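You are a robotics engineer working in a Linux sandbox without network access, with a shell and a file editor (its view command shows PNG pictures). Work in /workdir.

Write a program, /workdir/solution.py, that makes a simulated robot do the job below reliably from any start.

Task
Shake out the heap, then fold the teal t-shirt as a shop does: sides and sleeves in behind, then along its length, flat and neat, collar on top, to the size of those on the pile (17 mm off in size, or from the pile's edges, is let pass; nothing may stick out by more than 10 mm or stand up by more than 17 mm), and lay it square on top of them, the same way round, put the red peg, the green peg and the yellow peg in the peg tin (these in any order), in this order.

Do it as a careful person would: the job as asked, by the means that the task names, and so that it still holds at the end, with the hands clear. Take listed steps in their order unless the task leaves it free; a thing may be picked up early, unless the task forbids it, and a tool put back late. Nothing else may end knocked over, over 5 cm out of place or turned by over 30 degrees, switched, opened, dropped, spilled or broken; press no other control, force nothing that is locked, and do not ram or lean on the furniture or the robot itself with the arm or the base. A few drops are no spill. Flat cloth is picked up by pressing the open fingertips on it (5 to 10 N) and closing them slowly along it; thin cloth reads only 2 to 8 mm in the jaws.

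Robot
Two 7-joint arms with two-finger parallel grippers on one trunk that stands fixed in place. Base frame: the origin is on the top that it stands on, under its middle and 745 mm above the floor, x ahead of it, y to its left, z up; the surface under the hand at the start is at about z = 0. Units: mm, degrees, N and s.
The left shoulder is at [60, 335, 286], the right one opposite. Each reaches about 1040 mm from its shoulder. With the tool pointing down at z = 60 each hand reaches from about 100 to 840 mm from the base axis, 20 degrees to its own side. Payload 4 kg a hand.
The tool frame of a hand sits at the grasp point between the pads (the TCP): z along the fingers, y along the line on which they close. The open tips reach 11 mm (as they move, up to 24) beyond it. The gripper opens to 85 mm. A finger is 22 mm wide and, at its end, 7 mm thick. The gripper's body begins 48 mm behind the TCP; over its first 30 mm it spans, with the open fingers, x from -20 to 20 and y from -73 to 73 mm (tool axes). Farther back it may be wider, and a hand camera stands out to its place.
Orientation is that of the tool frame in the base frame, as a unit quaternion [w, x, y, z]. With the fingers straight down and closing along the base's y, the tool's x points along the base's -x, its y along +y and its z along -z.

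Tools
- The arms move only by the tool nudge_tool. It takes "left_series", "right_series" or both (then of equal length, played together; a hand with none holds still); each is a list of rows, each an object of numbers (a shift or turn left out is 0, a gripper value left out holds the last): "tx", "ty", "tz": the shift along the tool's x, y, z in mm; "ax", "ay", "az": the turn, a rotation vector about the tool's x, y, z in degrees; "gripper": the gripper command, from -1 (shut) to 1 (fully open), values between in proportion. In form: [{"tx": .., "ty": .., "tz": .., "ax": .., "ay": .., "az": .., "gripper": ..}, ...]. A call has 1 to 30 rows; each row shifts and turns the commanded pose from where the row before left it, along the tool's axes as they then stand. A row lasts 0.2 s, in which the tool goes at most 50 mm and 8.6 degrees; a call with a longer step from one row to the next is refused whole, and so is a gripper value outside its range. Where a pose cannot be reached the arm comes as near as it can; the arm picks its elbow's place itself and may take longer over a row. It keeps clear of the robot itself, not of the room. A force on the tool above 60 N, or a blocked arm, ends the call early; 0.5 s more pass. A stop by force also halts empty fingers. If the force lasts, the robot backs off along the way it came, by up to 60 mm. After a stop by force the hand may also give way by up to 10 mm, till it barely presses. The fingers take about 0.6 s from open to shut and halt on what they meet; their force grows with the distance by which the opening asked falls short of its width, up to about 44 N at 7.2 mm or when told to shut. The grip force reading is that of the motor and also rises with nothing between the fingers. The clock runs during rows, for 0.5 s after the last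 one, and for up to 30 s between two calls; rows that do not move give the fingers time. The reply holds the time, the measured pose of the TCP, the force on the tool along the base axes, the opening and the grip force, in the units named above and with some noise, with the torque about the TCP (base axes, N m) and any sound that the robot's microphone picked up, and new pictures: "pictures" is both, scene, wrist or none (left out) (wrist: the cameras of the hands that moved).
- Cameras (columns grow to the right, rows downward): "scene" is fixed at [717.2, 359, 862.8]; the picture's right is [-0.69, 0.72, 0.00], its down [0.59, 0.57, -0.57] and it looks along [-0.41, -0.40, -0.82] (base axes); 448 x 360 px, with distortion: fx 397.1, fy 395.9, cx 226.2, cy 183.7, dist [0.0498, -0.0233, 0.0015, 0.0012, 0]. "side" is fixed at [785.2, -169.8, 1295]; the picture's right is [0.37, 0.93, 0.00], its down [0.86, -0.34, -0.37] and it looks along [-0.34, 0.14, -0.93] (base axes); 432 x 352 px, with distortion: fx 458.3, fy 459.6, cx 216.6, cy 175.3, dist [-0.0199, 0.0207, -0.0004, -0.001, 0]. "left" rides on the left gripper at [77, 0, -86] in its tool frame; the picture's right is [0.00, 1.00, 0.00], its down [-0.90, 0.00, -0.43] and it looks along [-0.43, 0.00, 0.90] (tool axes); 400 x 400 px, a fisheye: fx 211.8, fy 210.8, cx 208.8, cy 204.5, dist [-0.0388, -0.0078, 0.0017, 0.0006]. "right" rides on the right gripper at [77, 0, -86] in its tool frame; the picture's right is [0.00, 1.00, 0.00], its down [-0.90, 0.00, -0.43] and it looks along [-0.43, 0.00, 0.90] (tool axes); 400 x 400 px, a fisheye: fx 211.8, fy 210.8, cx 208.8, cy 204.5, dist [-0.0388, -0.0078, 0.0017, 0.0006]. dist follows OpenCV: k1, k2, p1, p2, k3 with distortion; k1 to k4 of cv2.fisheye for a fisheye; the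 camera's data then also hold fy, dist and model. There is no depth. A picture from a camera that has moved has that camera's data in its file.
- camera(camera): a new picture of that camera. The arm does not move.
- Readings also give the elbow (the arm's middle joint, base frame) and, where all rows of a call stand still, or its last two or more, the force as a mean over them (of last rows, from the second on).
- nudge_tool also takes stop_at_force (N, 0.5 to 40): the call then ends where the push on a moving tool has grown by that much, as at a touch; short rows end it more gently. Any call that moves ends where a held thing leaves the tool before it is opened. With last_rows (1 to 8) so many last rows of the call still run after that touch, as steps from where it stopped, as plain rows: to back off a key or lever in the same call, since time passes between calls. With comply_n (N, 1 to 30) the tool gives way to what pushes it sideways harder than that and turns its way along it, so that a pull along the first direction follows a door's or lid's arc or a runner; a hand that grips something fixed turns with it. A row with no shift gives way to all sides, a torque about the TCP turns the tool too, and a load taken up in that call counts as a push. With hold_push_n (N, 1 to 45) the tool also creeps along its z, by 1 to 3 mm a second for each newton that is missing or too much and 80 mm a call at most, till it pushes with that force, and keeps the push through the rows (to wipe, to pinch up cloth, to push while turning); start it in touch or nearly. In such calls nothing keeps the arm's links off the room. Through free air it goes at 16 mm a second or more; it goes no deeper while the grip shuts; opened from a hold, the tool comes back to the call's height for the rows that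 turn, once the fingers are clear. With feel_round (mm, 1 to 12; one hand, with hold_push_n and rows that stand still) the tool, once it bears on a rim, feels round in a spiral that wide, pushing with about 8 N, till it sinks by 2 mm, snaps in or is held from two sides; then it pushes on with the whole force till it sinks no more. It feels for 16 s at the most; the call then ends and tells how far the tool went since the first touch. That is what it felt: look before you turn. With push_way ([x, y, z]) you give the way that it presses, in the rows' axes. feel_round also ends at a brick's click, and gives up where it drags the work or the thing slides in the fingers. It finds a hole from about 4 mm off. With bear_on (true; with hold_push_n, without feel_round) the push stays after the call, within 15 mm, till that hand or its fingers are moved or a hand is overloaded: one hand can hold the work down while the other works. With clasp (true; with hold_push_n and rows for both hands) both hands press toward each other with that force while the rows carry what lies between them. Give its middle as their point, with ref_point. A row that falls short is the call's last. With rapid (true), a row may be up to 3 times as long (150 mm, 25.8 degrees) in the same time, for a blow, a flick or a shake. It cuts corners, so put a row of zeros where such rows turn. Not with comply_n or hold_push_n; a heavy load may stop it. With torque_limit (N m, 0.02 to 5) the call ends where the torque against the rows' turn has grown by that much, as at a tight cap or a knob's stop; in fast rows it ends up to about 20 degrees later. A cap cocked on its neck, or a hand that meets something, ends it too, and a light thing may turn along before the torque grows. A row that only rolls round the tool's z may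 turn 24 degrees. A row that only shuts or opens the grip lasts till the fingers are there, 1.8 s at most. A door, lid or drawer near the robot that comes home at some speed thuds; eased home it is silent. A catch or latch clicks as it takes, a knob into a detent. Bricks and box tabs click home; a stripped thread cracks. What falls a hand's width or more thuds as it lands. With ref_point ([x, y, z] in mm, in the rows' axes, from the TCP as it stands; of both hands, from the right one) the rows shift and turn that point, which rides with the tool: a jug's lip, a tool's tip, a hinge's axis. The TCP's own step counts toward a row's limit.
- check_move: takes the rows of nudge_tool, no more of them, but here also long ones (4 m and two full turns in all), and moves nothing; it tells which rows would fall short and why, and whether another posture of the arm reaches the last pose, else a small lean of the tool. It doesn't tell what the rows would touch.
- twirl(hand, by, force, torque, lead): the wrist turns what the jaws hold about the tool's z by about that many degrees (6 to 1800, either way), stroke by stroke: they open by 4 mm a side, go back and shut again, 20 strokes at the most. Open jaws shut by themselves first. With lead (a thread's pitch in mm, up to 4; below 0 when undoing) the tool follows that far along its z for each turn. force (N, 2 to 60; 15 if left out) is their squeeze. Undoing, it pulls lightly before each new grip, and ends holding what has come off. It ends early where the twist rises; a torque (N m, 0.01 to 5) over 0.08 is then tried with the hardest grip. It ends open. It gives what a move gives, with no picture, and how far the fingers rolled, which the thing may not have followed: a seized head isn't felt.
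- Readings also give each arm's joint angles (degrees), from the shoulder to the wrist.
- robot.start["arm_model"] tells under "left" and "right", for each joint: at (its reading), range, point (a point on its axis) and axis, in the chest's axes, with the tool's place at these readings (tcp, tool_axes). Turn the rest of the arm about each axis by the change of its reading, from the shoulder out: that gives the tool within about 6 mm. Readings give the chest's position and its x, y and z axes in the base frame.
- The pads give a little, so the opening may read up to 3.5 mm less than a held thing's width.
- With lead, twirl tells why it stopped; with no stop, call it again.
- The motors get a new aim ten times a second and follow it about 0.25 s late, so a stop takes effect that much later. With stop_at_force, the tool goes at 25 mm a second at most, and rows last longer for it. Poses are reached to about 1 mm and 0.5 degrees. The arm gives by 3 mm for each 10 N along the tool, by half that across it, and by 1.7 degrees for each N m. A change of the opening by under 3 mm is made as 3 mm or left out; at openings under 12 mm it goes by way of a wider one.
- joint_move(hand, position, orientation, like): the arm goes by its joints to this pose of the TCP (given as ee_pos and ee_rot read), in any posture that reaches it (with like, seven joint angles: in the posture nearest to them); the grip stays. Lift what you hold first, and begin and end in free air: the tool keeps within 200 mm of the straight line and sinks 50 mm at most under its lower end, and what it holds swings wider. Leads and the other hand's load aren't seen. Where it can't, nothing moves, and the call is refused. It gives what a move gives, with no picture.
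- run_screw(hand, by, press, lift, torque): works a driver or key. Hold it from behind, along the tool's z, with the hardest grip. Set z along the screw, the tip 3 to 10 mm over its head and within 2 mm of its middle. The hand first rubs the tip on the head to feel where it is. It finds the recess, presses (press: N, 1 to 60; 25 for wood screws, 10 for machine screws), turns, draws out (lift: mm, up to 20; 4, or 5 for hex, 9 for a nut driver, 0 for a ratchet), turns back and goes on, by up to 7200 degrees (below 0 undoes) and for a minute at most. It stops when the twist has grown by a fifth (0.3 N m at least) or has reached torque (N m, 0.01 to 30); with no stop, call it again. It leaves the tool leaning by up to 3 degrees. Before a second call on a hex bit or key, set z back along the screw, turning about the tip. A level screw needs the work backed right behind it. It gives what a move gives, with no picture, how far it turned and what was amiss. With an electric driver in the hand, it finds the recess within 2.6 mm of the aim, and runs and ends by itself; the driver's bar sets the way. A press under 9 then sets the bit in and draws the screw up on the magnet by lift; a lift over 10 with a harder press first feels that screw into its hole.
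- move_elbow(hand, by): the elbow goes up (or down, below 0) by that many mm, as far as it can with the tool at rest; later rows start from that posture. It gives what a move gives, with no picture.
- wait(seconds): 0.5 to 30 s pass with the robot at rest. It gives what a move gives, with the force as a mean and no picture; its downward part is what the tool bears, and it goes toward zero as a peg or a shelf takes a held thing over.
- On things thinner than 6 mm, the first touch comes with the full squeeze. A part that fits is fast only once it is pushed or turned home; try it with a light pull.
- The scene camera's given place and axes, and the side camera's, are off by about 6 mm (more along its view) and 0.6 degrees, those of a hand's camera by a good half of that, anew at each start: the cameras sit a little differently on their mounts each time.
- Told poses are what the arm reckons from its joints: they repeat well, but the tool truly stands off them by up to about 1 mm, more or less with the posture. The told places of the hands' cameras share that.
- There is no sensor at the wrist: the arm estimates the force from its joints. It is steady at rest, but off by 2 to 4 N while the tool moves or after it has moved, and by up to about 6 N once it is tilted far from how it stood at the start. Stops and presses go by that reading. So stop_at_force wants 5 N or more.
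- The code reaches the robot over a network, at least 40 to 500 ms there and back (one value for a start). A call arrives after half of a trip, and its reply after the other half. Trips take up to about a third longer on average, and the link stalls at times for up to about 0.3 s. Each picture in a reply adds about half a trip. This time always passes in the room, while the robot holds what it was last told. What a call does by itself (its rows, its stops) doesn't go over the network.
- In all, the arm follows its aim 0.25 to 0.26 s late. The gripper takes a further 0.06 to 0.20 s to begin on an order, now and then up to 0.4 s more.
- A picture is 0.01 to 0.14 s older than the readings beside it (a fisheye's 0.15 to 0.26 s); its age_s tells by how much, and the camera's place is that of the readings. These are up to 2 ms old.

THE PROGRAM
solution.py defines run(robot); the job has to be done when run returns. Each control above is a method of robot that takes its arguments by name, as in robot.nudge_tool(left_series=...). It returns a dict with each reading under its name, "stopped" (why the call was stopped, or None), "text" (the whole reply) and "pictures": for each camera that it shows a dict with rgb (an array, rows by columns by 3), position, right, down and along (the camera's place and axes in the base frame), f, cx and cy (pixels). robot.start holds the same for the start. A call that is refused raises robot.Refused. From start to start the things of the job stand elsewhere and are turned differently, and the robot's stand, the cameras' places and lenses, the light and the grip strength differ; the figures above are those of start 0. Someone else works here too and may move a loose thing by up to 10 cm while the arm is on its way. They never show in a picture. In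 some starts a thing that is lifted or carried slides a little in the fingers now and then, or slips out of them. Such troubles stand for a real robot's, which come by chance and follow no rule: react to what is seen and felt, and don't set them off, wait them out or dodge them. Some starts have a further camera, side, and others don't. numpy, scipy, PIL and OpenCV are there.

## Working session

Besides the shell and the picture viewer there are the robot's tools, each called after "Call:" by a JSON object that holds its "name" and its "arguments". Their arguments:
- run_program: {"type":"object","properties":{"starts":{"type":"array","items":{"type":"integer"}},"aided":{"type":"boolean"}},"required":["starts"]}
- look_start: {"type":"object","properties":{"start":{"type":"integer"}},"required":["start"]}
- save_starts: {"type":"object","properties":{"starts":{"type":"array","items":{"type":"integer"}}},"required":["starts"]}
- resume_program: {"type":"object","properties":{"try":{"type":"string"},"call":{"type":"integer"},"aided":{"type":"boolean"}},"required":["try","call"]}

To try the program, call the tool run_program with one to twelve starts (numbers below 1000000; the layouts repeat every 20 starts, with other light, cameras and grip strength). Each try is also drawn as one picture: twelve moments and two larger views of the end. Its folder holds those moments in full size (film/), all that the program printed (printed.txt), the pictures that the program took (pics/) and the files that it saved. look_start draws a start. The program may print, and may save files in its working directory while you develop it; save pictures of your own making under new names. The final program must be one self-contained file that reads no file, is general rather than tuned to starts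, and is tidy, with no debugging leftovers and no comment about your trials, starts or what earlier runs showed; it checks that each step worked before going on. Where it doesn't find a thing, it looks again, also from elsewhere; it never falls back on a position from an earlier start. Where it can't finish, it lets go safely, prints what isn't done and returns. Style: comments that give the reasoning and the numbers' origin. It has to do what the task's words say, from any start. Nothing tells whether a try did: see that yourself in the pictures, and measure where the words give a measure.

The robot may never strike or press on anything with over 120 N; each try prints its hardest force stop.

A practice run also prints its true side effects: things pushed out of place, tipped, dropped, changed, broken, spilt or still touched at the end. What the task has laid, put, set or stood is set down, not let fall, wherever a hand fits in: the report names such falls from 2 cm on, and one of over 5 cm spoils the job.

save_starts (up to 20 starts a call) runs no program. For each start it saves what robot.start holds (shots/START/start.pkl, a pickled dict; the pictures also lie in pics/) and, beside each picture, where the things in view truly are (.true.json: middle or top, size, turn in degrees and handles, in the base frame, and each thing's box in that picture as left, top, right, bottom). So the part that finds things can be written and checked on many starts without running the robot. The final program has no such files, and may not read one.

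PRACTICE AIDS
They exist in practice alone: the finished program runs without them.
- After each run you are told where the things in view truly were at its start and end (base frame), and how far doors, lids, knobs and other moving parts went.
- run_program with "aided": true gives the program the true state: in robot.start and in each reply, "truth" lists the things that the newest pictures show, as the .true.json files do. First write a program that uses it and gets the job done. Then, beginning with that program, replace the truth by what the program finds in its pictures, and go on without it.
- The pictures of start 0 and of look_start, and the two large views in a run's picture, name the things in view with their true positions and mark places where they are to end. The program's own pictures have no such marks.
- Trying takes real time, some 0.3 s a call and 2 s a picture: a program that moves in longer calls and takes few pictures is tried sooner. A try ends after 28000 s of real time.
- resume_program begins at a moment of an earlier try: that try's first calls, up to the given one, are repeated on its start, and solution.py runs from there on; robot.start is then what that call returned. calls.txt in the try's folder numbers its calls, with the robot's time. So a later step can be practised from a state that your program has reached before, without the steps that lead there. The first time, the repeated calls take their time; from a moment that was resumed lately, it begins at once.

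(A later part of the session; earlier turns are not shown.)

```bash
cd /workdir; cat src/c_vision.py src/d_table.py
```

```text
# ------------------------------------------------------------------ vision

CELL = 2.0                       # mm a cell of the table map, about one pixel of a top view
MAP_X = np.arange(40, 800, CELL)
MAP_Y = np.arange(-760, 760, CELL)
MAP = np.stack(np.meshgrid(MAP_X, MAP_Y, indexing='ij'), -1)

# Hue range (degrees), least saturation and least value (of 255).
COLOURS = {
    'teal': (152, 208, 45, 18),
    'pink': (300, 347, 70, 40),
    'orange': (12, 27, 135, 70),
    'blue': (210, 245, 90, 35),
    'red': (347, 372, 110, 45),
    'green': (95, 151, 70, 35),
    'yellow': (36, 62, 135, 80),
    'print': (43, 75, 90, 90),
}


def project(picture, points):
    """Pixels of base-frame points; far outside the picture where unseen."""
    d = np.asarray(points, float) - picture['position']
    x, y, z = d @ picture['right'], d @ picture['down'], d @ picture['along']
    k = picture.get('dist', np.zeros(5))
    if picture.get('model') == 'fisheye':
        r = np.hypot(x, y) + 1e-9
        t = np.arctan2(r, z)
        gain = t * np.polyval([k[3], k[2], k[1], k[0], 1], t * t) / r
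        a, b, seen = x * gain, y * gain, t < 1.1
    else:
        seen = z > np.hypot(x, y)
        x, y = x / np.where(seen, z, 1e9), y / np.where(seen, z, 1e9)
        r2 = x * x + y * y
        gain = np.polyval([k[4], k[1], k[0], 1], r2)
        a = x * gain + 2 * k[2] * x * y + k[3] * (r2 + 2 * x * x)
        b = y * gain + k[2] * (r2 + 2 * y * y) + 2 * k[3] * x * y
    uv = np.stack([picture['f'] * a + picture['cx'],
                   picture.get('fy', picture['f']) * b + picture['cy']], -1)
    return np.where(seen[..., None], uv, -99.0)


def at_height(xy, z):
    xy = np.asarray(xy, float)
    return np.concatenate([xy, np.full(xy.shape[:-1] + (1,), float(z))], -1)


def balanced(picture):
    """The picture with its colour cast taken out, judged by the table's wood,
    whose red, green and blue stand about as 100 : 83 : 66."""
    rgb = picture['rgb']
    h, s, v = hsv(rgb)
    wood = (h > 15) & (h < 64) & (s > 35) & (s < 135) & (v > 80) & (v < 250)
    if wood.sum() < 2000:
        return picture
    gain = np.array([100, 83, 66]) / np.median(rgb[wood], axis=0)
    gain = np.clip(gain / gain.mean(), 0.85, 1.15)
    return dict(picture, rgb=np.clip(rgb * gain, 0, 255).astype(np.uint8))


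def corrected(picture, rotation, error):
    """A hand camera's picture with its place put right. error is by how much it
    displaces things 480 mm away (tool axes); the told errors of place and of
    axes weigh about the same there, so half is laid to each."""
    half = rotation.apply(error) / 2
    tilt = Rotation.from_rotvec(np.cross(half, rotation.apply([0, 0, 1])) / 480)
    axes = {name: tilt.apply(np.array(picture[name], float)) for name in ('right', 'down', 'along')}
    return dict(picture, position=picture['position'] - half, **axes)


def flatten(picture, z, grid=MAP):
    """The picture laid on the plane at height z, and where that is valid.

    A hand camera's own open fingers cover its picture from 0.15 rad below the
    axis on, save a gap of 0.28 rad to either side.
    """
    uv = project(picture, at_height(grid, z)).astype(np.float32)
    u, v = uv[..., 0], uv[..., 1]
    rows, columns = picture['rgb'].shape[:2]
    valid = (u > 1) & (v > 1) & (u < columns - 2) & (v < rows - 2)
    if picture.get('model') == 'fisheye':
        below = (v - picture['cy']) / picture['f']
        aside = abs(u - picture['cx']) / picture['f']
        valid &= (below < 0.15) | ((aside < 0.26) & (below < 0.55))
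    return cv2.remap(picture['rgb'], u, v, cv2.INTER_LINEAR), valid


def hsv(rgb):
    h, s, v = cv2.split(cv2.cvtColor(rgb, cv2.COLOR_RGB2HSV_FULL).astype(np.float32))
    return h * (360 / 256), s, v


def coloured(rgb, name):
    low, high, saturation, value = COLOURS[name]
    h, s, v = hsv(rgb)
    return ((h - low) % 360 <= high - low) & (s >= saturation) & (v >= value)


def wooden(rgb):
    h, s, v = hsv(rgb)
    return (h > 20) & (h < 64) & (s > 48) & (s < 138) & (v > 60)


def tray(rgb):
    """The orange tray has under 0.71 as much green as red, the wood over 0.75.
    Its floor may glare, so the hull of each patch of over 20 cm2 is taken."""
    cells = (abs(hsv(rgb)[0] - 20) < 13) & (rgb[..., 1] < 0.71 * rgb[..., 0])
    contours, _ = cv2.findContours(morph(cells, cv2.MORPH_OPEN, 4).astype(np.uint8), cv2.RETR_EXTERNAL, cv2.CHAIN_APPROX_SIMPLE)
    hulls = np.zeros(cells.shape, np.uint8)
    for contour in contours:
        if cv2.contourArea(contour) * CELL ** 2 > 2000:
            cv2.fillConvexPoly(hulls, cv2.convexHull(contour), 1)
    return hulls > 0


def disc(radius):
    n = 2 * int(round(radius / CELL)) + 1
    return cv2.getStructuringElement(cv2.MORPH_ELLIPSE, (n, n))


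def morph(mask, operation, radius):
    return cv2.morphologyEx(mask.astype(np.uint8), operation, disc(radius)) > 0


def largest(mask):
    labels, count = ndimage.label(mask)
    if not count:
        return mask
    return labels == 1 + np.argmax(np.bincount(labels.ravel())[1:])


def outline(mask, grid=MAP):
    contours, _ = cv2.findContours(mask.astype(np.uint8), cv2.RETR_EXTERNAL, cv2.CHAIN_APPROX_NONE)
    c = max(contours, key=len)[:, 0]
    return grid[c[:, 1], c[:, 0]]


def signed_depth(mask):
    """How far each cell lies inside the mask (mm); below zero outside it."""
    inside, outside = (cv2.distanceTransform(m.astype(np.uint8), cv2.DIST_L2, 5) for m in (mask, ~mask))
    return (CELL * np.clip(np.where(mask, inside - 0.5, 0.5 - outside), -999, 999)).astype(np.float32)


def sample(field, xy):
    xy = np.asarray(xy, float)
    index = [(xy[..., 0] - MAP_X[0]) / CELL, (xy[..., 1] - MAP_Y[0]) / CELL]
    return ndimage.map_coordinates(field.astype(np.float32, copy=False), np.reshape(index, (2, -1)),
                                   output=float, order=1, mode='nearest').reshape(xy.shape[:-1])


def agreed(views, test):
    """Cells that pass the test in every view that shows them. What stands up
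    is thrown a different way by each camera, so this keeps its footprint."""
    passed = np.logical_and.reduce([test(rgb) | ~valid for rgb, valid in views])
    return passed & np.logical_or.reduce([valid for _, valid in views])


def tealness(rgb):
    """Share of cloth in a cell, up to scale: 0 lies midway between the wood's
    and the cloth's colour, so a blurred edge is cut at its middle."""
    r, g, b = cv2.split(rgb.astype(np.float32))
    return ((g + b) / 2 - r) / (r + g + b + 30)


def displacement(first, second):
    """By how much things lie shifted in the second of two pictures from one place."""
    (a, a_valid), (b, b_valid) = (flatten(picture, 20) for picture in (first, second))
    a, b = (cv2.GaussianBlur(tealness(rgb), (0, 0), 2.5) for rgb in (a, b))
    near = np.linalg.norm(MAP - first['position'][:2], axis=-1) < 300
    cells = morph(a_valid & b_valid & near, cv2.MORPH_ERODE, 30) & (np.hypot(*np.gradient(a)) > 0.004)
    if cells.sum() < 200:
        return np.zeros(2)
    return optimize.least_squares(lambda q: sample(b, MAP[cells] + q[:2]) - a[cells] + q[2] / 100,
                                  np.zeros(3), loss='soft_l1', f_scale=0.02).x[:2]


def relief(pictures, mask, floor):
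    """Points (x, y, z) of a folded shirt's top, 10 mm in from its rim: at each place the
    plane, in steps of 1 mm, on which the grain of the cloth agrees best between the
    pictures. A broad patch finds the plane roughly, which rules out chance matches."""
    steps = np.arange(-150, 150.0)
    grid = MAP[mask].mean(0) + np.stack(np.meshgrid(steps, steps, indexing='ij'), -1)
    depth = sample(signed_depth(mask), grid)
    levels = np.arange(floor - 10, floor + 65)
    broad, fine = [], []
    for z in levels:
        grains = []
        for picture in pictures:
            rgb, valid = flatten(picture, z, grid)
            light = np.log(rgb.astype(np.float32).sum(-1) + 20)
            grain = cv2.GaussianBlur(light, (0, 0), 0.9) - cv2.GaussianBlur(light, (0, 0), 4)
            grains.append((valid & (depth > 6)) * grain / np.sqrt(cv2.GaussianBlur(grain ** 2, (0, 0), 4) + 1e-5))
        score = sum(a * b for a, b in itertools.combinations(grains, 2))
        broad.append(cv2.GaussianBlur(score, (0, 0), 13))
        fine.append(cv2.GaussianBlur(score, (0, 0), 5))
    rough = ndimage.median_filter(levels[ndimage.gaussian_filter1d(broad, 2, axis=0).argmax(0)], 15)
    fine = np.where(abs(levels[:, None, None] - rough) < 9, ndimage.gaussian_filter1d(fine, 1, axis=0), -np.inf)
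    return np.dstack([grid, ndimage.median_filter(levels[fine.argmax(0)], 11)])[depth > 10]


class Shirt:
    """What a set of top views shows of the teal shirt, whose outline lies at about
    height z. It is cut from its background at a level of tealness."""

    def __init__(self, pictures, z=4.0, level=-0.02):
        self.views = [flatten(p, z) for p in pictures]
        core = agreed(self.views, lambda rgb: coloured(rgb, 'teal'))
        core = largest(morph(core, cv2.MORPH_OPEN, 3))
        near = morph(core, cv2.MORPH_DILATE, 5)
        mask = core | (near & agreed(self.views, lambda rgb: tealness(rgb) > level))
        # The print on the chest is yellow, and may lie on the rim of a fold.
        hull = morph(mask, cv2.MORPH_CLOSE, 50)
        yellow = [(coloured(rgb, 'print') | coloured(rgb, 'yellow')) & valid & hull for rgb, valid in self.views]
        self.print = morph(np.logical_or.reduce(yellow), cv2.MORPH_OPEN, 3)
        # Its disc is 44 mm across, and so not to be mistaken for a peg.
        self.chest_up = any(morph(cells, cv2.MORPH_OPEN, 10).any() for cells in yellow)
        mask |= hull & morph(self.print, cv2.MORPH_DILATE, 22)
        self.mask = ndimage.binary_fill_holes(largest(morph(mask, cv2.MORPH_CLOSE, 3)))
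        self.area = self.mask.sum() * CELL ** 2
        if self.area:
            self.rim = outline(self.mask)
            self.middle = MAP[self.mask].mean(0)
            self.depth = signed_depth(self.mask)

    def outward(self, xy, radius=30.0):
        """The way out of the cloth at a point of its rim."""
        close = self.mask & (np.linalg.norm(MAP - xy, axis=-1) < radius)
        return unit(xy - MAP[close].mean(0)) if close.any() else unit(xy - self.middle)

    def tips(self):
        """Corners of the outline, each with the share of cloth round it
        (0.5 on a straight edge, 0.25 at a right angle)."""
        kernel = disc(28).astype(np.float32)
        share = sample(cv2.filter2D(self.mask.astype(np.float32), -1, kernel / kernel.sum()), self.rim)
        share = ndimage.gaussian_filter1d(share, 1.5, mode='wrap')
        best = (share == ndimage.minimum_filter1d(share, 25, mode='wrap')) & (share < 0.46)
        return [(self.rim[i], share[i]) for i in np.flatnonzero(best)]

    def edge(self, start, direction, reach=330.0):
        """How far from start the cloth last ends along a direction."""
        steps = np.arange(0, reach)
        depth = sample(self.depth, start + steps[:, None] * direction)
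        inside = np.flatnonzero(depth > 0)
        return steps[inside[-1]] + min(depth[inside[-1]], 1.0) if len(inside) else 0.0

    def hem(self, expected=None):
        """The best fit of the body's lower end, a U of the hem and 150 mm of each
        side: its frame, its width and the mean miss in mm."""
        across = np.linspace(-0.46, 0.46, 15)
        up = np.linspace(15, 150, 10)

        def misses(q):
            frame = Frame(q[:2], q[2])
            rim = frame.at(np.r_[0 * across, up, up], q[3] * np.r_[across, 0 * up + 0.5, 0 * up - 0.5])
            # Nothing lies beside a hem's corners, as the sleeves do beside a fold across the chest.
            beside = frame.at(up[:4], np.array([[1], [-1]]) * (q[3] / 2 + 30))
            return np.r_[sample(self.depth, rim), np.maximum(0, sample(self.depth, beside).ravel() + 15),
                         0.5 * (q[3] - np.clip(q[3], WIDTH - 25, WIDTH + 8))]

        guesses = []
        for heading in np.arange(0, 360, 6.0):
            u, v = turned(self.rim, -heading).T
            sides = v[(u > u.min() + 25) & (u < u.min() + 130)]
            if len(sides):
                origin = turned([np.percentile(u, 6), (sides.min() + sides.max()) / 2], heading)
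                guesses.append(np.r_[origin, heading, WIDTH - 10])
        if expected:
            guesses = [np.r_[expected.origin, expected.heading, WIDTH - 10]]
        guesses.sort(key=lambda q: abs(misses(q)).mean())
        fits = [optimize.least_squares(misses, q, loss='soft_l1', f_scale=4, max_nfev=25).x for q in guesses[:4]]
        best = min(fits, key=lambda q: abs(misses(q)).mean())
        return Frame(best[:2], wrap(best[2])), best[3], abs(misses(best)).sum() / 36

    def spread_out(self, hem):
        """The best fit of the whole open shirt, sleeves aside, starting from its
        hem. Gives a frame whose u runs from the hem's middle to the neck's, and
        the worst faults in mm."""
        across = np.linspace(-0.44, 0.44, 9)
        up = np.linspace(20, 215, 9)
        out = np.array([62, 78, 94, 110, 126])
        notch = np.array([-45, -25, 0, 25, 45])

        def misses(q):
            frame, (width, length, tilt, lopsided) = Frame(q[:2], q[2]), q[3:]
            top = np.r_[out, -out, notch]
            drop = np.r_[SLOPE * (out - NECK), SLOPE * (out - NECK), 17 * (1 - (notch / NECK) ** 2)]
            u = np.r_[tilt * across, up, up, length - drop + lopsided * top / WIDTH]
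            v = np.r_[width * across, 0 * up + width / 2, 0 * up - width / 2, top]
            return sample(self.depth, frame.at(u, v))

        fit = optimize.least_squares(misses, np.r_[hem.origin, hem.heading, WIDTH, LENGTH, 0, 0],
                                     loss='soft_l1', f_scale=4, max_nfev=40)
        width, length, tilt, lopsided = fit.x[3:]
        faults = {'narrow': WIDTH - width, 'short': LENGTH - length, 'skew': max(abs(tilt), abs(lopsided)),
                  'ragged': np.sort(abs(fit.fun))[-4:].mean(), 'creased': 100 * self.creases()}
        return Frame(fit.x[:2], wrap(fit.x[2])), faults

    def tucked(self, frame):
        """By how much the shorter sleeve fails to reach out, being doubled over."""
        v = frame.local(self.rim)[:, 1]
        return SLEEVE - min(v.max(), -v.min())

    def creases(self):
        """The share of the cloth, 14 mm in from its rim, on which the shading
        changes sharply: by over 1.1 % a millimetre."""
        inner = (self.depth > 14) & ~morph(self.print, cv2.MORPH_DILATE, 26)
        shares = []
        for rgb, valid in self.views:
            light = np.log(cv2.GaussianBlur(rgb[..., 1:].astype(np.float32).sum(-1), (0, 0), 1.8) + 10)
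            steep = np.hypot(*np.gradient(light)) / CELL > 0.011
            if (inner & valid).any():
                shares.append(steep[inner & valid].mean())
        return float(np.mean(shares)) if shares else 1.0


def package(mask, heading=None):
    """Frame, greatest length and greatest width of a folded shirt. Its long sides give
    the heading; the collar's end is the one whose corners are cut by the shoulders."""
    rim = outline(mask)
    known = heading is not None
    if not known:
        box = cv2.boxPoints(cv2.minAreaRect(rim.astype(np.float32)))
        heading = bearing(max(box[1] - box[0], box[2] - box[1], key=np.linalg.norm))
    for _ in range(2):
        u, v = turned(rim, -heading).T
        flank = abs(u - (u.min() + u.max()) / 2) < 0.36 * np.ptp(u)
        lines = [np.polyfit(u[flank & side], v[flank & side], 1) for side in (v > v.mean(), v < v.mean())]
        heading += np.degrees(np.arctan(np.mean(lines, 0)[0]))
    local = turned(rim, -heading)
    frame = Frame(turned((local.min(0) + local.max(0)) / 2, heading), heading)
    if not known and frame.local(MAP[mask]).mean(0)[0] < 0:
        frame.heading += 180
    frame.heading = wrap(frame.heading)
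    return (frame, *(np.ptp(local, axis=0) + CELL / 2))


def sides(mask, frame, length, width):
    """How far out from a frame's origin a folded shirt reaches: all along its left side,
    its right side and its fold, rounded corners left out, and at the collar's points."""
    u, v = frame.local(outline(mask)).T
    found = [np.array([out[abs(along - at) < 6].max(initial=0) for at in np.linspace(-0.34, 0.34, 18) * span]
                      + [out.max()]) for along, out, span in ((u, v, length), (u, -v, length), (v, u, width))]
    return found + [np.array([-u.min()])]


class Table:
    """Where the top is bare, and where things stand up from it."""

    def __init__(self):
        self.bare = np.zeros(MAP.shape[:2], bool)
        self.tall = np.zeros(MAP.shape[:2], bool)
        self.known = np.zeros(MAP.shape[:2], bool)

    def update(self, pictures, shirt):
        """What the shirt hides stays as it was last seen; at first it is bare."""
        views = [flatten(p, 0) for p in pictures]
        seen = np.logical_or.reduce([valid for _, valid in views])
        bare = np.logical_or.reduce([wooden(rgb) & valid for rgb, valid in views])
        hidden = morph(shirt.mask | np.logical_or.reduce(
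            [coloured(rgb, 'teal') & valid for rgb, valid in views]), cv2.MORPH_DILATE, 10)
        # The tray's rim, the pile and the tin, each laid on the plane of its top.
        tall = agreed([flatten(p, 60) for p in pictures], tray)
        for name, z in (('pink', 50), ('blue', 44)):
            tops = agreed([flatten(p, z) for p in pictures], lambda rgb: coloured(rgb, name))
            tall |= ndimage.binary_fill_holes(morph(tops, cv2.MORPH_OPEN, 8))
        for name in PEGS:
            peg = np.logical_or.reduce([coloured(rgb, name) & valid for rgb, valid in views])
            bare &= ~morph(morph(peg, cv2.MORPH_OPEN, 2), cv2.MORPH_DILATE, 4)
        self.bare = np.where(hidden, self.bare | ~self.known, np.where(seen, bare & ~tall, self.bare))
        self.tall = np.where(seen & ~hidden, tall, self.tall)
        self.known |= seen
        free = largest(morph(morph(self.bare, cv2.MORPH_CLOSE, 2), cv2.MORPH_OPEN, 10))
        self.room = signed_depth(free)
        self.headroom = -signed_depth(self.tall)

    def walled(self, spot):
        """By how many mm the knuckles lack room beside tall things. At the height
        of the tray's rim they stand 26 mm beyond the jaws' opening."""
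        knuckles = Frame(spot.xy, spot.outward).at(np.array([[-1], [1]]) * (spot.opening / 2 + 26), [-20, 20])
        return max(0, 4 - sample(self.headroom, knuckles).min())

    def cramped(self, spot):
        """By how many mm a pinch lacks room, for its knuckles or for its fingertips on the bare top."""
        tips = Frame(spot.xy, spot.outward).at(np.array([[-1], [1]]) * (spot.opening / 2 + 7), [-11, 11])
        return max(self.walled(spot), 4 - sample(self.room, tips).min())

    def lane(self):
        """The frame at the hem's middle in which the open shirt has most room,
        collar away from the robot and as well within both arms' reach as may be."""
        u = np.array([-40, 0, 25, 90, 160, 230, 260, 310, 370, LENGTH])
        v = np.array([140, 160, 180, 160, 160, 160, 195, 205, 165, NECK])
        rim = np.c_[np.tile(u, 3), np.r_[v, -v, 0 * v]]
        origins = np.stack(np.meshgrid(np.arange(200, 291, 5.0), np.arange(-300, 301, 3.0)), -1).reshape(-1, 2)
        options = []
        for heading in np.arange(-15, 16, 3.0):
            points = origins[:, None] + turned(rim, heading)
            room = np.minimum(sample(self.room, points), sample(self.headroom, points) - 16)
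            cost = ((np.maximum(0, 26 - room) ** 2).sum(1) + 0.5 * heading ** 2
                    + 0.04 * (290 - origins[:, 0]) ** 2 + 0.006 * origins[:, 1] ** 2)
            options.append((cost.min(), heading, origins[np.argmin(cost)]))
        _, heading, origin = min(options, key=lambda option: option[0])
        return Frame(origin, heading)
```

```bash
cd /workdir; cat src/e_cloth.py src/f_open.py
```

```text
# ------------------------------------------------------------ handling cloth

class Spot:
    """A place to pinch: the point between the fingertips, the bearing out of the cloth along
    which they close, how far that may be turned and, if it matters, the camera's side."""

    def __init__(self, xy, outward, opening=40.0, freedom=0.0, floor=0.5, camera=None):
        self.xy, self.outward, self.opening = np.asarray(xy, float), outward, opening
        self.freedom, self.floor = freedom, floor
        self.headings = wrap(outward + np.array([90, 270])) if camera is None else np.array([camera])

    def poses(self, hand, then=0.0):
        """The costs and the poses that have both fingertips on the floor, best first.

        The wrist must be free to turn by then degrees afterwards. The hand may
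        lean only about the line of closing, else one fingertip would lift; less
        far towards the camera's side, where the camera would meet the table.
        """
        lean = np.arange(-30, 46, 3.0)
        c, s = way(lean)
        reach = tip_reach(self.opening)
        costs, poses = [], []
        for slew in np.arange(-self.freedom, self.freedom + 1, 15.0):
            for heading in self.headings + slew:
                # The pad, 22 mm wide, lands on its corner when it leans.
                poses.append(np.c_[self.xy - np.outer((reach - 8) * s, way(heading)),
                                   self.floor + reach * c + 11 * abs(s), 0 * lean + heading, np.outer(lean, way(heading))])
                wound = abs(heading + then + 25 * SIDE[hand])
                costs.append(abs(lean) + 2 * strain(hand, poses[-1]) + 0.4 * abs(slew) + 0.03 * abs(heading + then / 2)
                             + 2 * max(0, wound - 135) + 6 * abs(heading - unwound(hand, self.xy, heading, 150)))
        costs, poses = np.concatenate(costs), np.concatenate(poses)
        best = np.argsort(costs)[:120]
        return costs[best], poses[best]


def pinch_poses(spots, then=0.0):
    """The cost and the poses of the best pinches that keep the hands 30 mm apart."""
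    costs, poses = zip(*(spot.poses(hand, then) for hand, spot in spots.items()))
    total = costs[0] if len(spots) == 1 else costs[0][:, None] + costs[1] + 8 * np.maximum(0, 30 - gaps(*poses))
    best = np.unravel_index(total.argmin(), total.shape)
    return total.min(), {hand: options[i] for hand, options, i in zip(spots, poses, best)}


def approach(poses):
    """The way down to pinches, from 130 mm above them."""
    return [{hand: eased(hand, shifted(p, dz=130)) for hand, p in poses.items()},
            {hand: shifted(p, dz=14) for hand, p in poses.items()}]


def wiped(hand, p, wipe):
    """Poses that draw the fingertips along the cloth from p, and then lift them."""
    tip = tip_of(p)
    out = tip_pose(hand, tip[:2] + wipe, tip[2], p[3], p[4:])
    return out, eased(hand, shifted(out, dz=70))


def together(path):
    """Poses of both hands, one pair after the other, as legs."""
    return {hand: [poses[hand] for poses in path] for hand in path[0]}


class Hands:
    """Looking, pinching, carrying and letting go."""

    def __init__(self, robot):
        self.robot = robot
        self.arms = Arms(robot)
        self.table = Table()
        self.lane = None
        self.shirt = None
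        self.pictures = []
        self.errors = {hand: np.zeros(3) for hand in HANDS}

    def photo(self, hand):
        return corrected(balanced(self.arms.read['pictures'][hand]), self.arms.rotation(hand), self.errors[hand])

    def calibrate(self):
        """Turned about the upright through its own lens, a hand camera must see
        the same table. By how much it does not, tells how far off it sits."""
        shots, turns = [], []
        for heading in (55, -55):
            self.arms.travel({hand: pose([465, SIDE[hand] * 130] - 77 * way(heading), 400, heading)
                              for hand in HANDS}, 'wrist')
            shots.append({hand: self.photo(hand) for hand in HANDS})
            turns.append(attitude(pose((0, 0), 0, heading)).as_matrix()[:2, :2])
        for hand in HANDS:
            error = np.linalg.solve(turns[1] - turns[0], displacement(shots[0][hand], shots[1][hand]))
            if np.linalg.norm(error) < 16:
                self.errors[hand][:2] += error

    def look(self, y=None, z=4.0):
        """Both hand cameras from 400 mm up: each sees the whole lane past its fingers."""
        arms = self.arms
        y = self.lane.at(LENGTH / 2, 0)[1] if y is None else y
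        posts = {hand: eased(hand, pose([390, y + SIDE[hand] * 135], 400)) for hand in HANDS}
        arms.travel(posts, 'wrist')
        self.pictures = [self.photo(hand) for hand in HANDS]
        for hand in HANDS:
            # The upper arm's roll creeps from move to move, till the elbows get in the way.
            if abs(arms.joints(hand)[2]) > 20:
                arms.repose(hand, posts[hand])
        self.shirt = Shirt(self.pictures, z)
        self.table.update(self.pictures, self.shirt)

    def view_from_above(self, xy, z):
        """The right hand's picture, with its camera over xy and its TCP at height z."""
        self.arms.travel({'right': eased('right', pose(xy - [70, 0], z))}, 'wrist')
        self.picture = self.photo('right')
        return self.picture

    def park(self, hand):
        self.arms.travel({hand: HOME[hand]})

    def pinch(self, spots, then=0.0, pinned=1.0, least=0.8):
        """Press the open fingertips on the cloth and shut them along it.

        Pinned, the hand moves in as the jaws shut, so that the inner finger
        stands still and the cloth behind it is not dragged.
        """
        arms = self.arms
        poses = pinch_poses(spots, then)[1]
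        arms.move({hand: [(p, spots[hand].opening) for p in leg] for hand, leg in together(approach(poses)).items()})
        free = {hand: arms.force(hand)[2] for hand in poses}
        arms.move({hand: [(p, None, 2)] for hand, p in poses.items()}, loaded=True)
        legs = {}
        for hand, spot in spots.items():
            # The arm gives 0.3 mm a newton; 5 to 10 N are wanted.
            push = arms.force(hand)[2] - free[hand]
            p = shifted(poses[hand], dz=0.3 * (max(push, 0) - np.clip(push, 4, 8)))
            closing = way(wrap(p[3] + 90, 180, middle=spot.outward))
            legs[hand] = []
            for left in (0.8, 0.6, 0.4, 0.2, 0.0):
                inward = -closing * (1 - left) * (spot.opening / 2 - 2) * pinned
                rise = tip_reach(left * spot.opening) - tip_reach(spot.opening)
                legs[hand].append((shifted(p, *inward, rise), left * spot.opening))
            legs[hand].append((legs[hand][-1][0], 0, 3))
        arms.insist(legs, loaded=True)
        for hand in spots:
            if not self.holding(hand) or arms.opening(hand) < least:
                raise Missed('the %s hand got too little cloth' % hand)
        return {hand: arms.goal[hand] for hand in spots}

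    def holding(self, hand):
        """Empty jaws read 0; cloth reads 2 to 8 mm, a wad of it more."""
        return 0.8 < self.arms.opening(hand) < 27

    def check_grip(self):
        for hand in HANDS:
            if not self.holding(hand):
                raise Trouble('the cloth has slipped from the %s hand' % hand)

    def release(self, hands=HANDS, opening=34, wipe=None):
        """Open, and draw the fingers out along themselves. A pinch leaves a ridge;
        a wipe (mm, out of the cloth) strokes it flat with the inner finger."""
        legs = {}
        for hand in hands:
            p = self.arms.goal[hand]
            if wipe is None:
                out = shifted(p, *(-45 * pointing(p)))
                legs[hand] = [(shifted(p, dz=2), opening), (shifted(p, dz=4), opening, 2), out,
                              eased(hand, shifted(out, dz=45))]
            else:
                out, up = wiped(hand, p, wipe)
                legs[hand] = [(shifted(p, dz=2), opening), (shifted(p, *(4 * unit(wipe)), 1), opening, 2),
                              (out, opening, 4), up]
        self.arms.insist(legs)

    def pair(self, u, v, z, half, headings, turn=0.0, lean=0.0):
        """Poses with the fingertips round a point of the lane, half to each side of it.
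        With turn 0 they stand abreast; lean sets the wrists apart."""
        line = way(self.lane.heading + 90 + turn)
        poses = {}
        for hand in HANDS:
            xy = self.lane.at(u, v) + SIDE[hand] * half * line
            poses[hand] = tip_pose(hand, xy, z, unwound(hand, xy, headings[hand], 145), -SIDE[hand] * lean * line)
        return poses

    def carry(self, path, **options):
        self.arms.move(together(path), **options)

    def abandon(self):
        """After a mishap: lay down in the lane whatever the hands still hold."""
        arms = self.arms
        for _ in range(3):
            try:
                held = [hand for hand in HANDS if self.holding(hand)]
                if any(tip_of(arms.goal[hand])[2] > 50 for hand in held):
                    self.carry([{hand: eased(hand, shifted(p, dz=max(0, 300 - p[2]))) for hand, p in arms.goal.items()}])
                    headings = {hand: np.clip(arms.goal[hand][3], -90, 90) for hand in HANDS}
                    if len(held) == 2:
                        # Nearer together than they are, for taut cloth would snap back when let go.
                        half = np.linalg.norm(arms.position('left') - arms.position('right')) / 2 - 30
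                        path = [self.pair(u, 0, z, np.clip(half, 70, 140), headings, lean=6)
                                for u, z in ((340, 460), (20, 12))]
                    else:
                        side, idle = SIDE[held[0]], OTHER[held[0]]
                        path = [dict(self.pair(u, -side * 150, z, 150, headings), **{idle: shifted(HOME[idle], dz=100)})
                                for u, z in ((120, 500), (340, 490), (20, 12))]
                    self.carry(path)
                # Jaws that read empty may still have a thread of cloth.
                shut = [hand for hand in HANDS if arms.opening(hand) < 27]
                if shut:
                    self.release(shut)
                return
            except Trouble as trouble:
                print('Trying again:', trouble)


# -------------------------------------------------------- opening the shirt

HOIST = 170.0        # how far up the lane the shirt is shaken
HIGH = 475.0         # and how high: clear of the table, by any two corners
HOLD = 125.0         # how far out the shoulders are held
PASSES = 20          # shakes at most, in one attempt

# The most that an open shirt may be amiss: in mm, and the percentage of it that is creased.
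FLAT = {'narrow': 14, 'short': 14, 'skew': 25, 'ragged': 11, 'creased': 9}


class Opener(Hands):
    """Brings the shirt from any lie to open, face down, collar away."""

    def open_shirt(self):
        """Lift, shake and lay down till the shirt lies flat; gives its frame.
        Each pass frees the end that hangs, and keeps the folds of the end that it holds."""
        ends = None          # where the hands last let go; after a pass by two tips, the newer one first
        swap = None          # the hem's frame, if it was laid down for the hands to change places
        tried = []           # corners that gave no hold
        history = []
        for count in range(PASSES):
            shirt = self.find_shirt()
            hem, width, miss = shirt.hem(swap)
            frame, faults = shirt.spread_out(hem)
            whole = miss < 7 and faults['short'] < 70
            ready = whole and not shirt.chest_up and self.in_lane(frame)
            # A small fault that many passes have not cured is let pass.
            flat = ready and all(faults[name] < limit * (1 + 0.15 * max(0, count - 7)) for name, limit in FLAT.items())
            shoulders = ready and self.shoulder_spots(frame)
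            # A doubled sleeve adds two layers to the fold; half of them come free when the shirt hangs by its shoulders.
            if flat and (shirt.tucked(frame) < 15 or 'shoulders' in history or not shoulders):
                return frame
            try:
                spots = [self.corner_spot(hem, width, side) for side in (1, -1)]
                if self.table.tall[shirt.mask].mean() > 0.25:
                    history.append('fetch')
                    ends = swap = None
                    self.fetch()
                elif shoulders and (flat or history[-1:] == ['hem']):
                    history.append('shoulders')
                    ends, swap = self.shoulder_pass(shoulders), None
                elif all(spots) and width > 265 and miss < (14 if swap else 6.5) and history[-4:] != ['hem'] * 4:
                    history.append('hem')
                    crossed = shirt.chest_up if whole else None
                    if swap:
                        crossed = np.linalg.norm(spots[0].xy - ends[0]) < np.linalg.norm(spots[1].xy - ends[0])
                    ends, swap = self.hem_pass(hem, spots, crossed)
                else:
                    history.append('tips')
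                    spots = self.tip_spots(ends, tried) if len(tried) < 8 else {}
                    tried += [spot.xy for spot in spots.values()]
                    ends, swap, tried = self.tip_pass(spots, ends) if spots else self.fetch(), None, []
            except Trouble as trouble:
                print('Trying again:', trouble)
                if not isinstance(trouble, Missed):
                    ends = swap = None
                self.abandon()
        raise Trouble('the shirt would not lie open')

    def find_shirt(self):
        """Over the lane, then to both sides of it. Even in a tight heap it covers 150 cm2."""
        for y in (None, 280, -280):
            self.look(y)
            if self.shirt.area > 15000:
                # The things round the lane may have been moved.
                self.lane = self.table.lane()
                return self.shirt
        raise Trouble('the teal shirt was not found')

    def in_lane(self, frame):
        """Near its place, the shoulders on the table, and room for a hand at each side."""
        ends = self.lane.local(frame.at([0, LENGTH], 0))
        return (abs(ends[:, 1]).max() < 50 and abs(ends[0, 0]) < 60
                and sample(self.table.room, frame.at(LENGTH - 25, [-72, 72])).min() > 4
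                and all(self.table.cramped(Spot(frame.at(50, side * (WIDTH / 2 - 33)), frame.heading + 90)) < 2
                        for side in (1, -1)))

    def fetch(self):
        """Bring the shirt to the lane with one hand, when it lies on other things or
        offers no two corners. It is taken well inside its rim, at whatever height it is felt."""
        arms, shirt = self.arms, self.shirt
        inner = MAP[shirt.depth > min(32, shirt.depth.max() - 3)]
        hand = HANDS[int(shirt.middle[1] < 0)]
        cost = (np.linalg.norm(inner - self.lane.at(0, 0), axis=1)
                + 5 * strain(hand, np.array([pose(xy, 60) for xy in inner])))
        spot = Spot(inner[cost.argmin()], 90)
        self.park(OTHER[hand])
        p = spot.poses(hand)[1][0]
        arms.move({hand: [(shifted(p, dz=200), spot.opening), shifted(p, dz=110)]})
        spot.floor += max(0, arms.touch_down(hand, p[2])[2] - p[2] - 1)
        p = self.pinch({hand: spot}, pinned=0)[hand]
        arms.move({hand: [shifted(p, dz=60), tip_pose(hand, spot.xy, 480, p[3])]}, step=30)
        self.abandon()

    def corner_spot(self, hem, width, side):
        """Across the hem, 14 mm in from the side seam, so that both layers come."""
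        u, v = hem.local(self.shirt.rim).T
        near = np.hypot(u, v - side * width / 2) < 90
        corner = np.argmax(np.where(near, side * v - u, -999))
        for inward in range(14, 45, 6) if near.any() else ():
            start = hem.at(u[corner] + 60, v[corner] - side * inward)
            edge = self.shirt.edge(start, -way(hem.heading), 90)
            spot = Spot(start - (edge - 10) * way(hem.heading), hem.heading + 180, freedom=30)
            if not self.table.cramped(spot):
                return spot
        return None

    def hem_pass(self, hem, spots, wanted):
        """Lift by the hem, shake, and lay down again towards the robot.

        The face on top stays on top if the left hand has the hem's left corner,
        and is turned under if the hands are crossed over. Where the wrong face
        would come up, the hem is laid down a quarter turn on instead, so that
        the hands can change places.
        """
        options = []
        for crossed in (False, True):
            held = dict(zip(HANDS, spots[::-1] if crossed else spots))
            then = wrap(self.lane.heading - hem.heading + 180 * crossed)
            wrong = wanted is not None and crossed != wanted
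            options.append((pinch_poses(held, then)[0] + 8 * max(0, abs(then) - 110) + 150 * wrong, held, then, wrong))
        _, held, then, wrong = min(options, key=lambda option: option[0])
        grips = self.pinch(held, then, pinned=0.5, least=2.3)
        headings = {hand: grips[hand][3] + then for hand in HANDS}
        half = WIDTH / 2 - 15
        self.hoist(grips, half - 4, headings)
        picture = self.shake(half - 4, headings)
        if wrong or (wanted is None and self.print_shows(picture)):
            return self.lay_across(half, headings)
        # The shoulders come down beyond their place, so that they are dragged flat; the wipe drags 30 mm more.
        self.carry([self.pair(LENGTH + 65, 0, 410, half, headings, lean=15), self.pair(120, 0, 40, half, headings),
                    self.pair(45, 0, 9, half, headings), self.pair(45, 0, 6, half - 2, headings)])
        return self.let_lie(-way(self.lane.heading)), None

    def print_shows(self, picture):
        """Whether the print is seen on the far face of the hanging shirt, which would come up."""
        v, z = np.meshgrid(np.arange(-130, 130, CELL), np.arange(70, 330, CELL))
        uv = project(picture, np.dstack([self.lane.at(HOIST, v), z])).astype(np.float32)
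        rgb = cv2.remap(picture['rgb'], uv[..., 0], uv[..., 1], cv2.INTER_LINEAR)
        within = ndimage.binary_fill_holes(morph(coloured(rgb, 'teal'), cv2.MORPH_CLOSE, 8))
        return (coloured(rgb, 'print') & within).sum() * CELL ** 2 > 400

    def shoulder_spots(self, frame):
        spots = {}
        for hand in HANDS:
            start = frame.at(300, SIDE[hand] * HOLD)
            edge = self.shirt.edge(start, way(frame.heading), 150)
            spots[hand] = Spot(start + (edge - 10) * way(frame.heading), frame.heading, freedom=15)
        return None if any(self.table.cramped(spot) for spot in spots.values()) else spots

    def shoulder_pass(self, spots):
        grips = self.pinch(spots, pinned=0.5)
        headings = {hand: grips[hand][3] for hand in HANDS}
        half = np.linalg.norm(spots['left'].xy - spots['right'].xy) / 2
        self.hoist(grips, half - 3, headings)
        self.shake(half - 3, headings)
        return self.lay_away(half, headings, 365, wipe=True)

    def tip_spots(self, ends, tried):
        """Two sharp corners far apart. After a lay that showed no hem, they are the corner
        that hung lowest and the newer of the two that were held: what hangs lowest is a
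        true corner of the shirt, so that both soon are."""
        shirt = self.shirt
        found = []
        places = shirt.tips() + [(xy, 0.62) for xy in shirt.rim[::20]]
        for xy, share in places:
            outward = shirt.outward(xy)
            for bite in (14, 24):
                spot = Spot(xy - bite * outward, bearing(outward), freedom=15)
                if not self.table.cramped(spot):
                    again = sum(np.linalg.norm(spot.xy - old) < 12 for old in tried)
                    found.append((spot, 400 * share + bite + 40 * again, {hand: spot.poses(hand)[0][0] for hand in HANDS}))
                    break
        options = []
        for left, left_cost, left_reach in found:
            for right, right_cost, right_reach in found:
                span = left.xy - right.xy
                distance, aslant = np.linalg.norm(span), abs(wrap(bearing(span) - 90))
                # Hands in file need more room than hands abreast.
                if distance < 150 + max(0, aslant - 45) or aslant > 100:
                    continue
                cost = (left_cost + right_cost + 0.7 * (left_reach['left'] + right_reach['right'])
                        - min(distance, 330) + 0.2 * aslant)
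                if ends is not None:
                    off = abs(Frame(ends[0], bearing(ends[1] - ends[0])).local([left.xy, right.xy])[:, 1])
                    kept = np.linalg.norm([left.xy, right.xy] - ends[0], axis=1).min()
                    cost += -1.3 * min(off.max(), 170) + 0.5 * off.min() + 0.7 * min(kept, 250)
                options.append((cost, {'left': left, 'right': right}))
        for _, spots in sorted(options, key=lambda option: option[0])[:12]:
            poses = pinch_poses(spots)[1]
            half = np.linalg.norm(spots['left'].xy - spots['right'].xy) / 2
            path = approach(poses) + [self.pair(HOIST, 0, HIGH, half, dict.fromkeys(HANDS, self.lane.heading), lean=15)]
            if gaps(*(p[None] for p in poses.values())) > 20 and self.arms.reaches(together(path)):
                return spots
        return {}

    def tip_pass(self, spots, before):
        """Lift by two corners, draw them apart till the cloth is taut, shake, lay down."""
        grips = self.pinch(spots, pinned=0.3)
        half = np.linalg.norm(grips['left'][:2] - grips['right'][:2]) / 2
        headings = dict.fromkeys(HANDS, self.lane.heading)
        self.hoist(grips, half, headings)

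        def pull():
            return (self.arms.force('right') - self.arms.force('left'))[:2] @ way(self.lane.heading + 90) / 2

        # No two points of the shirt lie more than 540 mm apart; it stretches by 3 mm a newton.
        while pull() < 4 and half < 265:
            half += 25 if half < 190 else 15
            self.carry([self.pair(HOIST, 0, HIGH, half, headings, lean=15)], loaded=True)
            self.check_grip()
        half -= 6 + np.clip(1.6 * (pull() - 2.5), 0, 20)
        self.shake(half, headings)
        # A wide span is from sleeve to sleeve, and the hem hangs 340 mm below it.
        ends = self.lay_away(half, headings, 340 if half > 175 else 420)
        moved = [min(np.linalg.norm(spots[hand].xy - end) for end in before or ends) for hand in HANDS]
        return ends if moved[0] > moved[1] else ends[::-1]

    def hoist(self, grips, half, headings):
        self.carry([{hand: shifted(p, dz=45) for hand, p in grips.items()},
                    self.pair(HOIST, 0, HIGH, half, headings, lean=15)])
        self.check_grip()

    def shake(self, half, headings):
        self.carry([self.pair(HOIST, 0, HIGH + dz, half, headings, lean=15) for dz in (0, -80, 20, -80, 20, 0)],
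                   step=140, rapid=True, pictures='scene')
        self.check_grip()
        return balanced(self.arms.read['pictures']['scene'])

    def lay_away(self, half, headings, hanging, wipe=False):
        """Up the lane. The lower edge comes down at a flat angle, which keeps it
        from curling; nearer than x = 185 the cloth would swing against the trunk."""
        first, last = max(-80, 185 - self.lane.origin[0]), min(hanging + 20, LENGTH - 55)
        spans = np.arange(half, 60, -5)
        room = sample(self.table.room, self.lane.at(np.array([[[last]], [[last - 70]]]), np.array([[1], [-1]]) * spans))
        fits = spans[room.min((0, 1)) > 28]
        narrow = fits[0] if len(fits) else min(half, 130)
        self.carry([self.pair(first, 0, hanging + 25, half, headings, lean=15),
                    self.pair(first + 190, 0, hanging - 100, half, headings, lean=8),
                    self.pair(last - 120, 0, 110, half, headings),
                    self.pair(last - 35, 0, 30, narrow, headings), self.pair(last, 0, 7, narrow - 2, headings)])
        return self.let_lie(way(self.lane.heading) if wipe else None)

    def across(self, half, headings, turn):
        """The way to lay the hem along the lane, on the side nearer to both arms.
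        The arms pass each other only low down, so the turn is ended there."""
        side = -1 if self.lane.at(HOIST, 0)[1] > 0 else 1
        stations = ((-60, 440, 0.4), (-120, 240, 0.9), (80, 35, 1.0), (105, 7, 1.0))
        return side, [self.pair(165, side * v, z, half, {hand: headings[hand] + share * turn for hand in HANDS}, share * turn)
                      for v, z, share in stations]

    def lay_across(self, half, headings):
        for turn in (-90, 90) if self.lane.at(HOIST, 0)[1] > 0 else (90, -90):
            side, path = self.across(half, headings, turn)
            if self.arms.reaches(together(path)):
                break
        self.carry(path)
        ends = self.let_lie(side * way(self.lane.heading + 90), 22)
        return ends, Frame(np.mean(ends, 0), self.lane.heading - 90 * side)

    def let_lie(self, outward, wipe=45):
        ends = [self.arms.position(hand)[:2] for hand in HANDS]
        self.release(wipe=None if outward is None else wipe * outward)
        return ends
```

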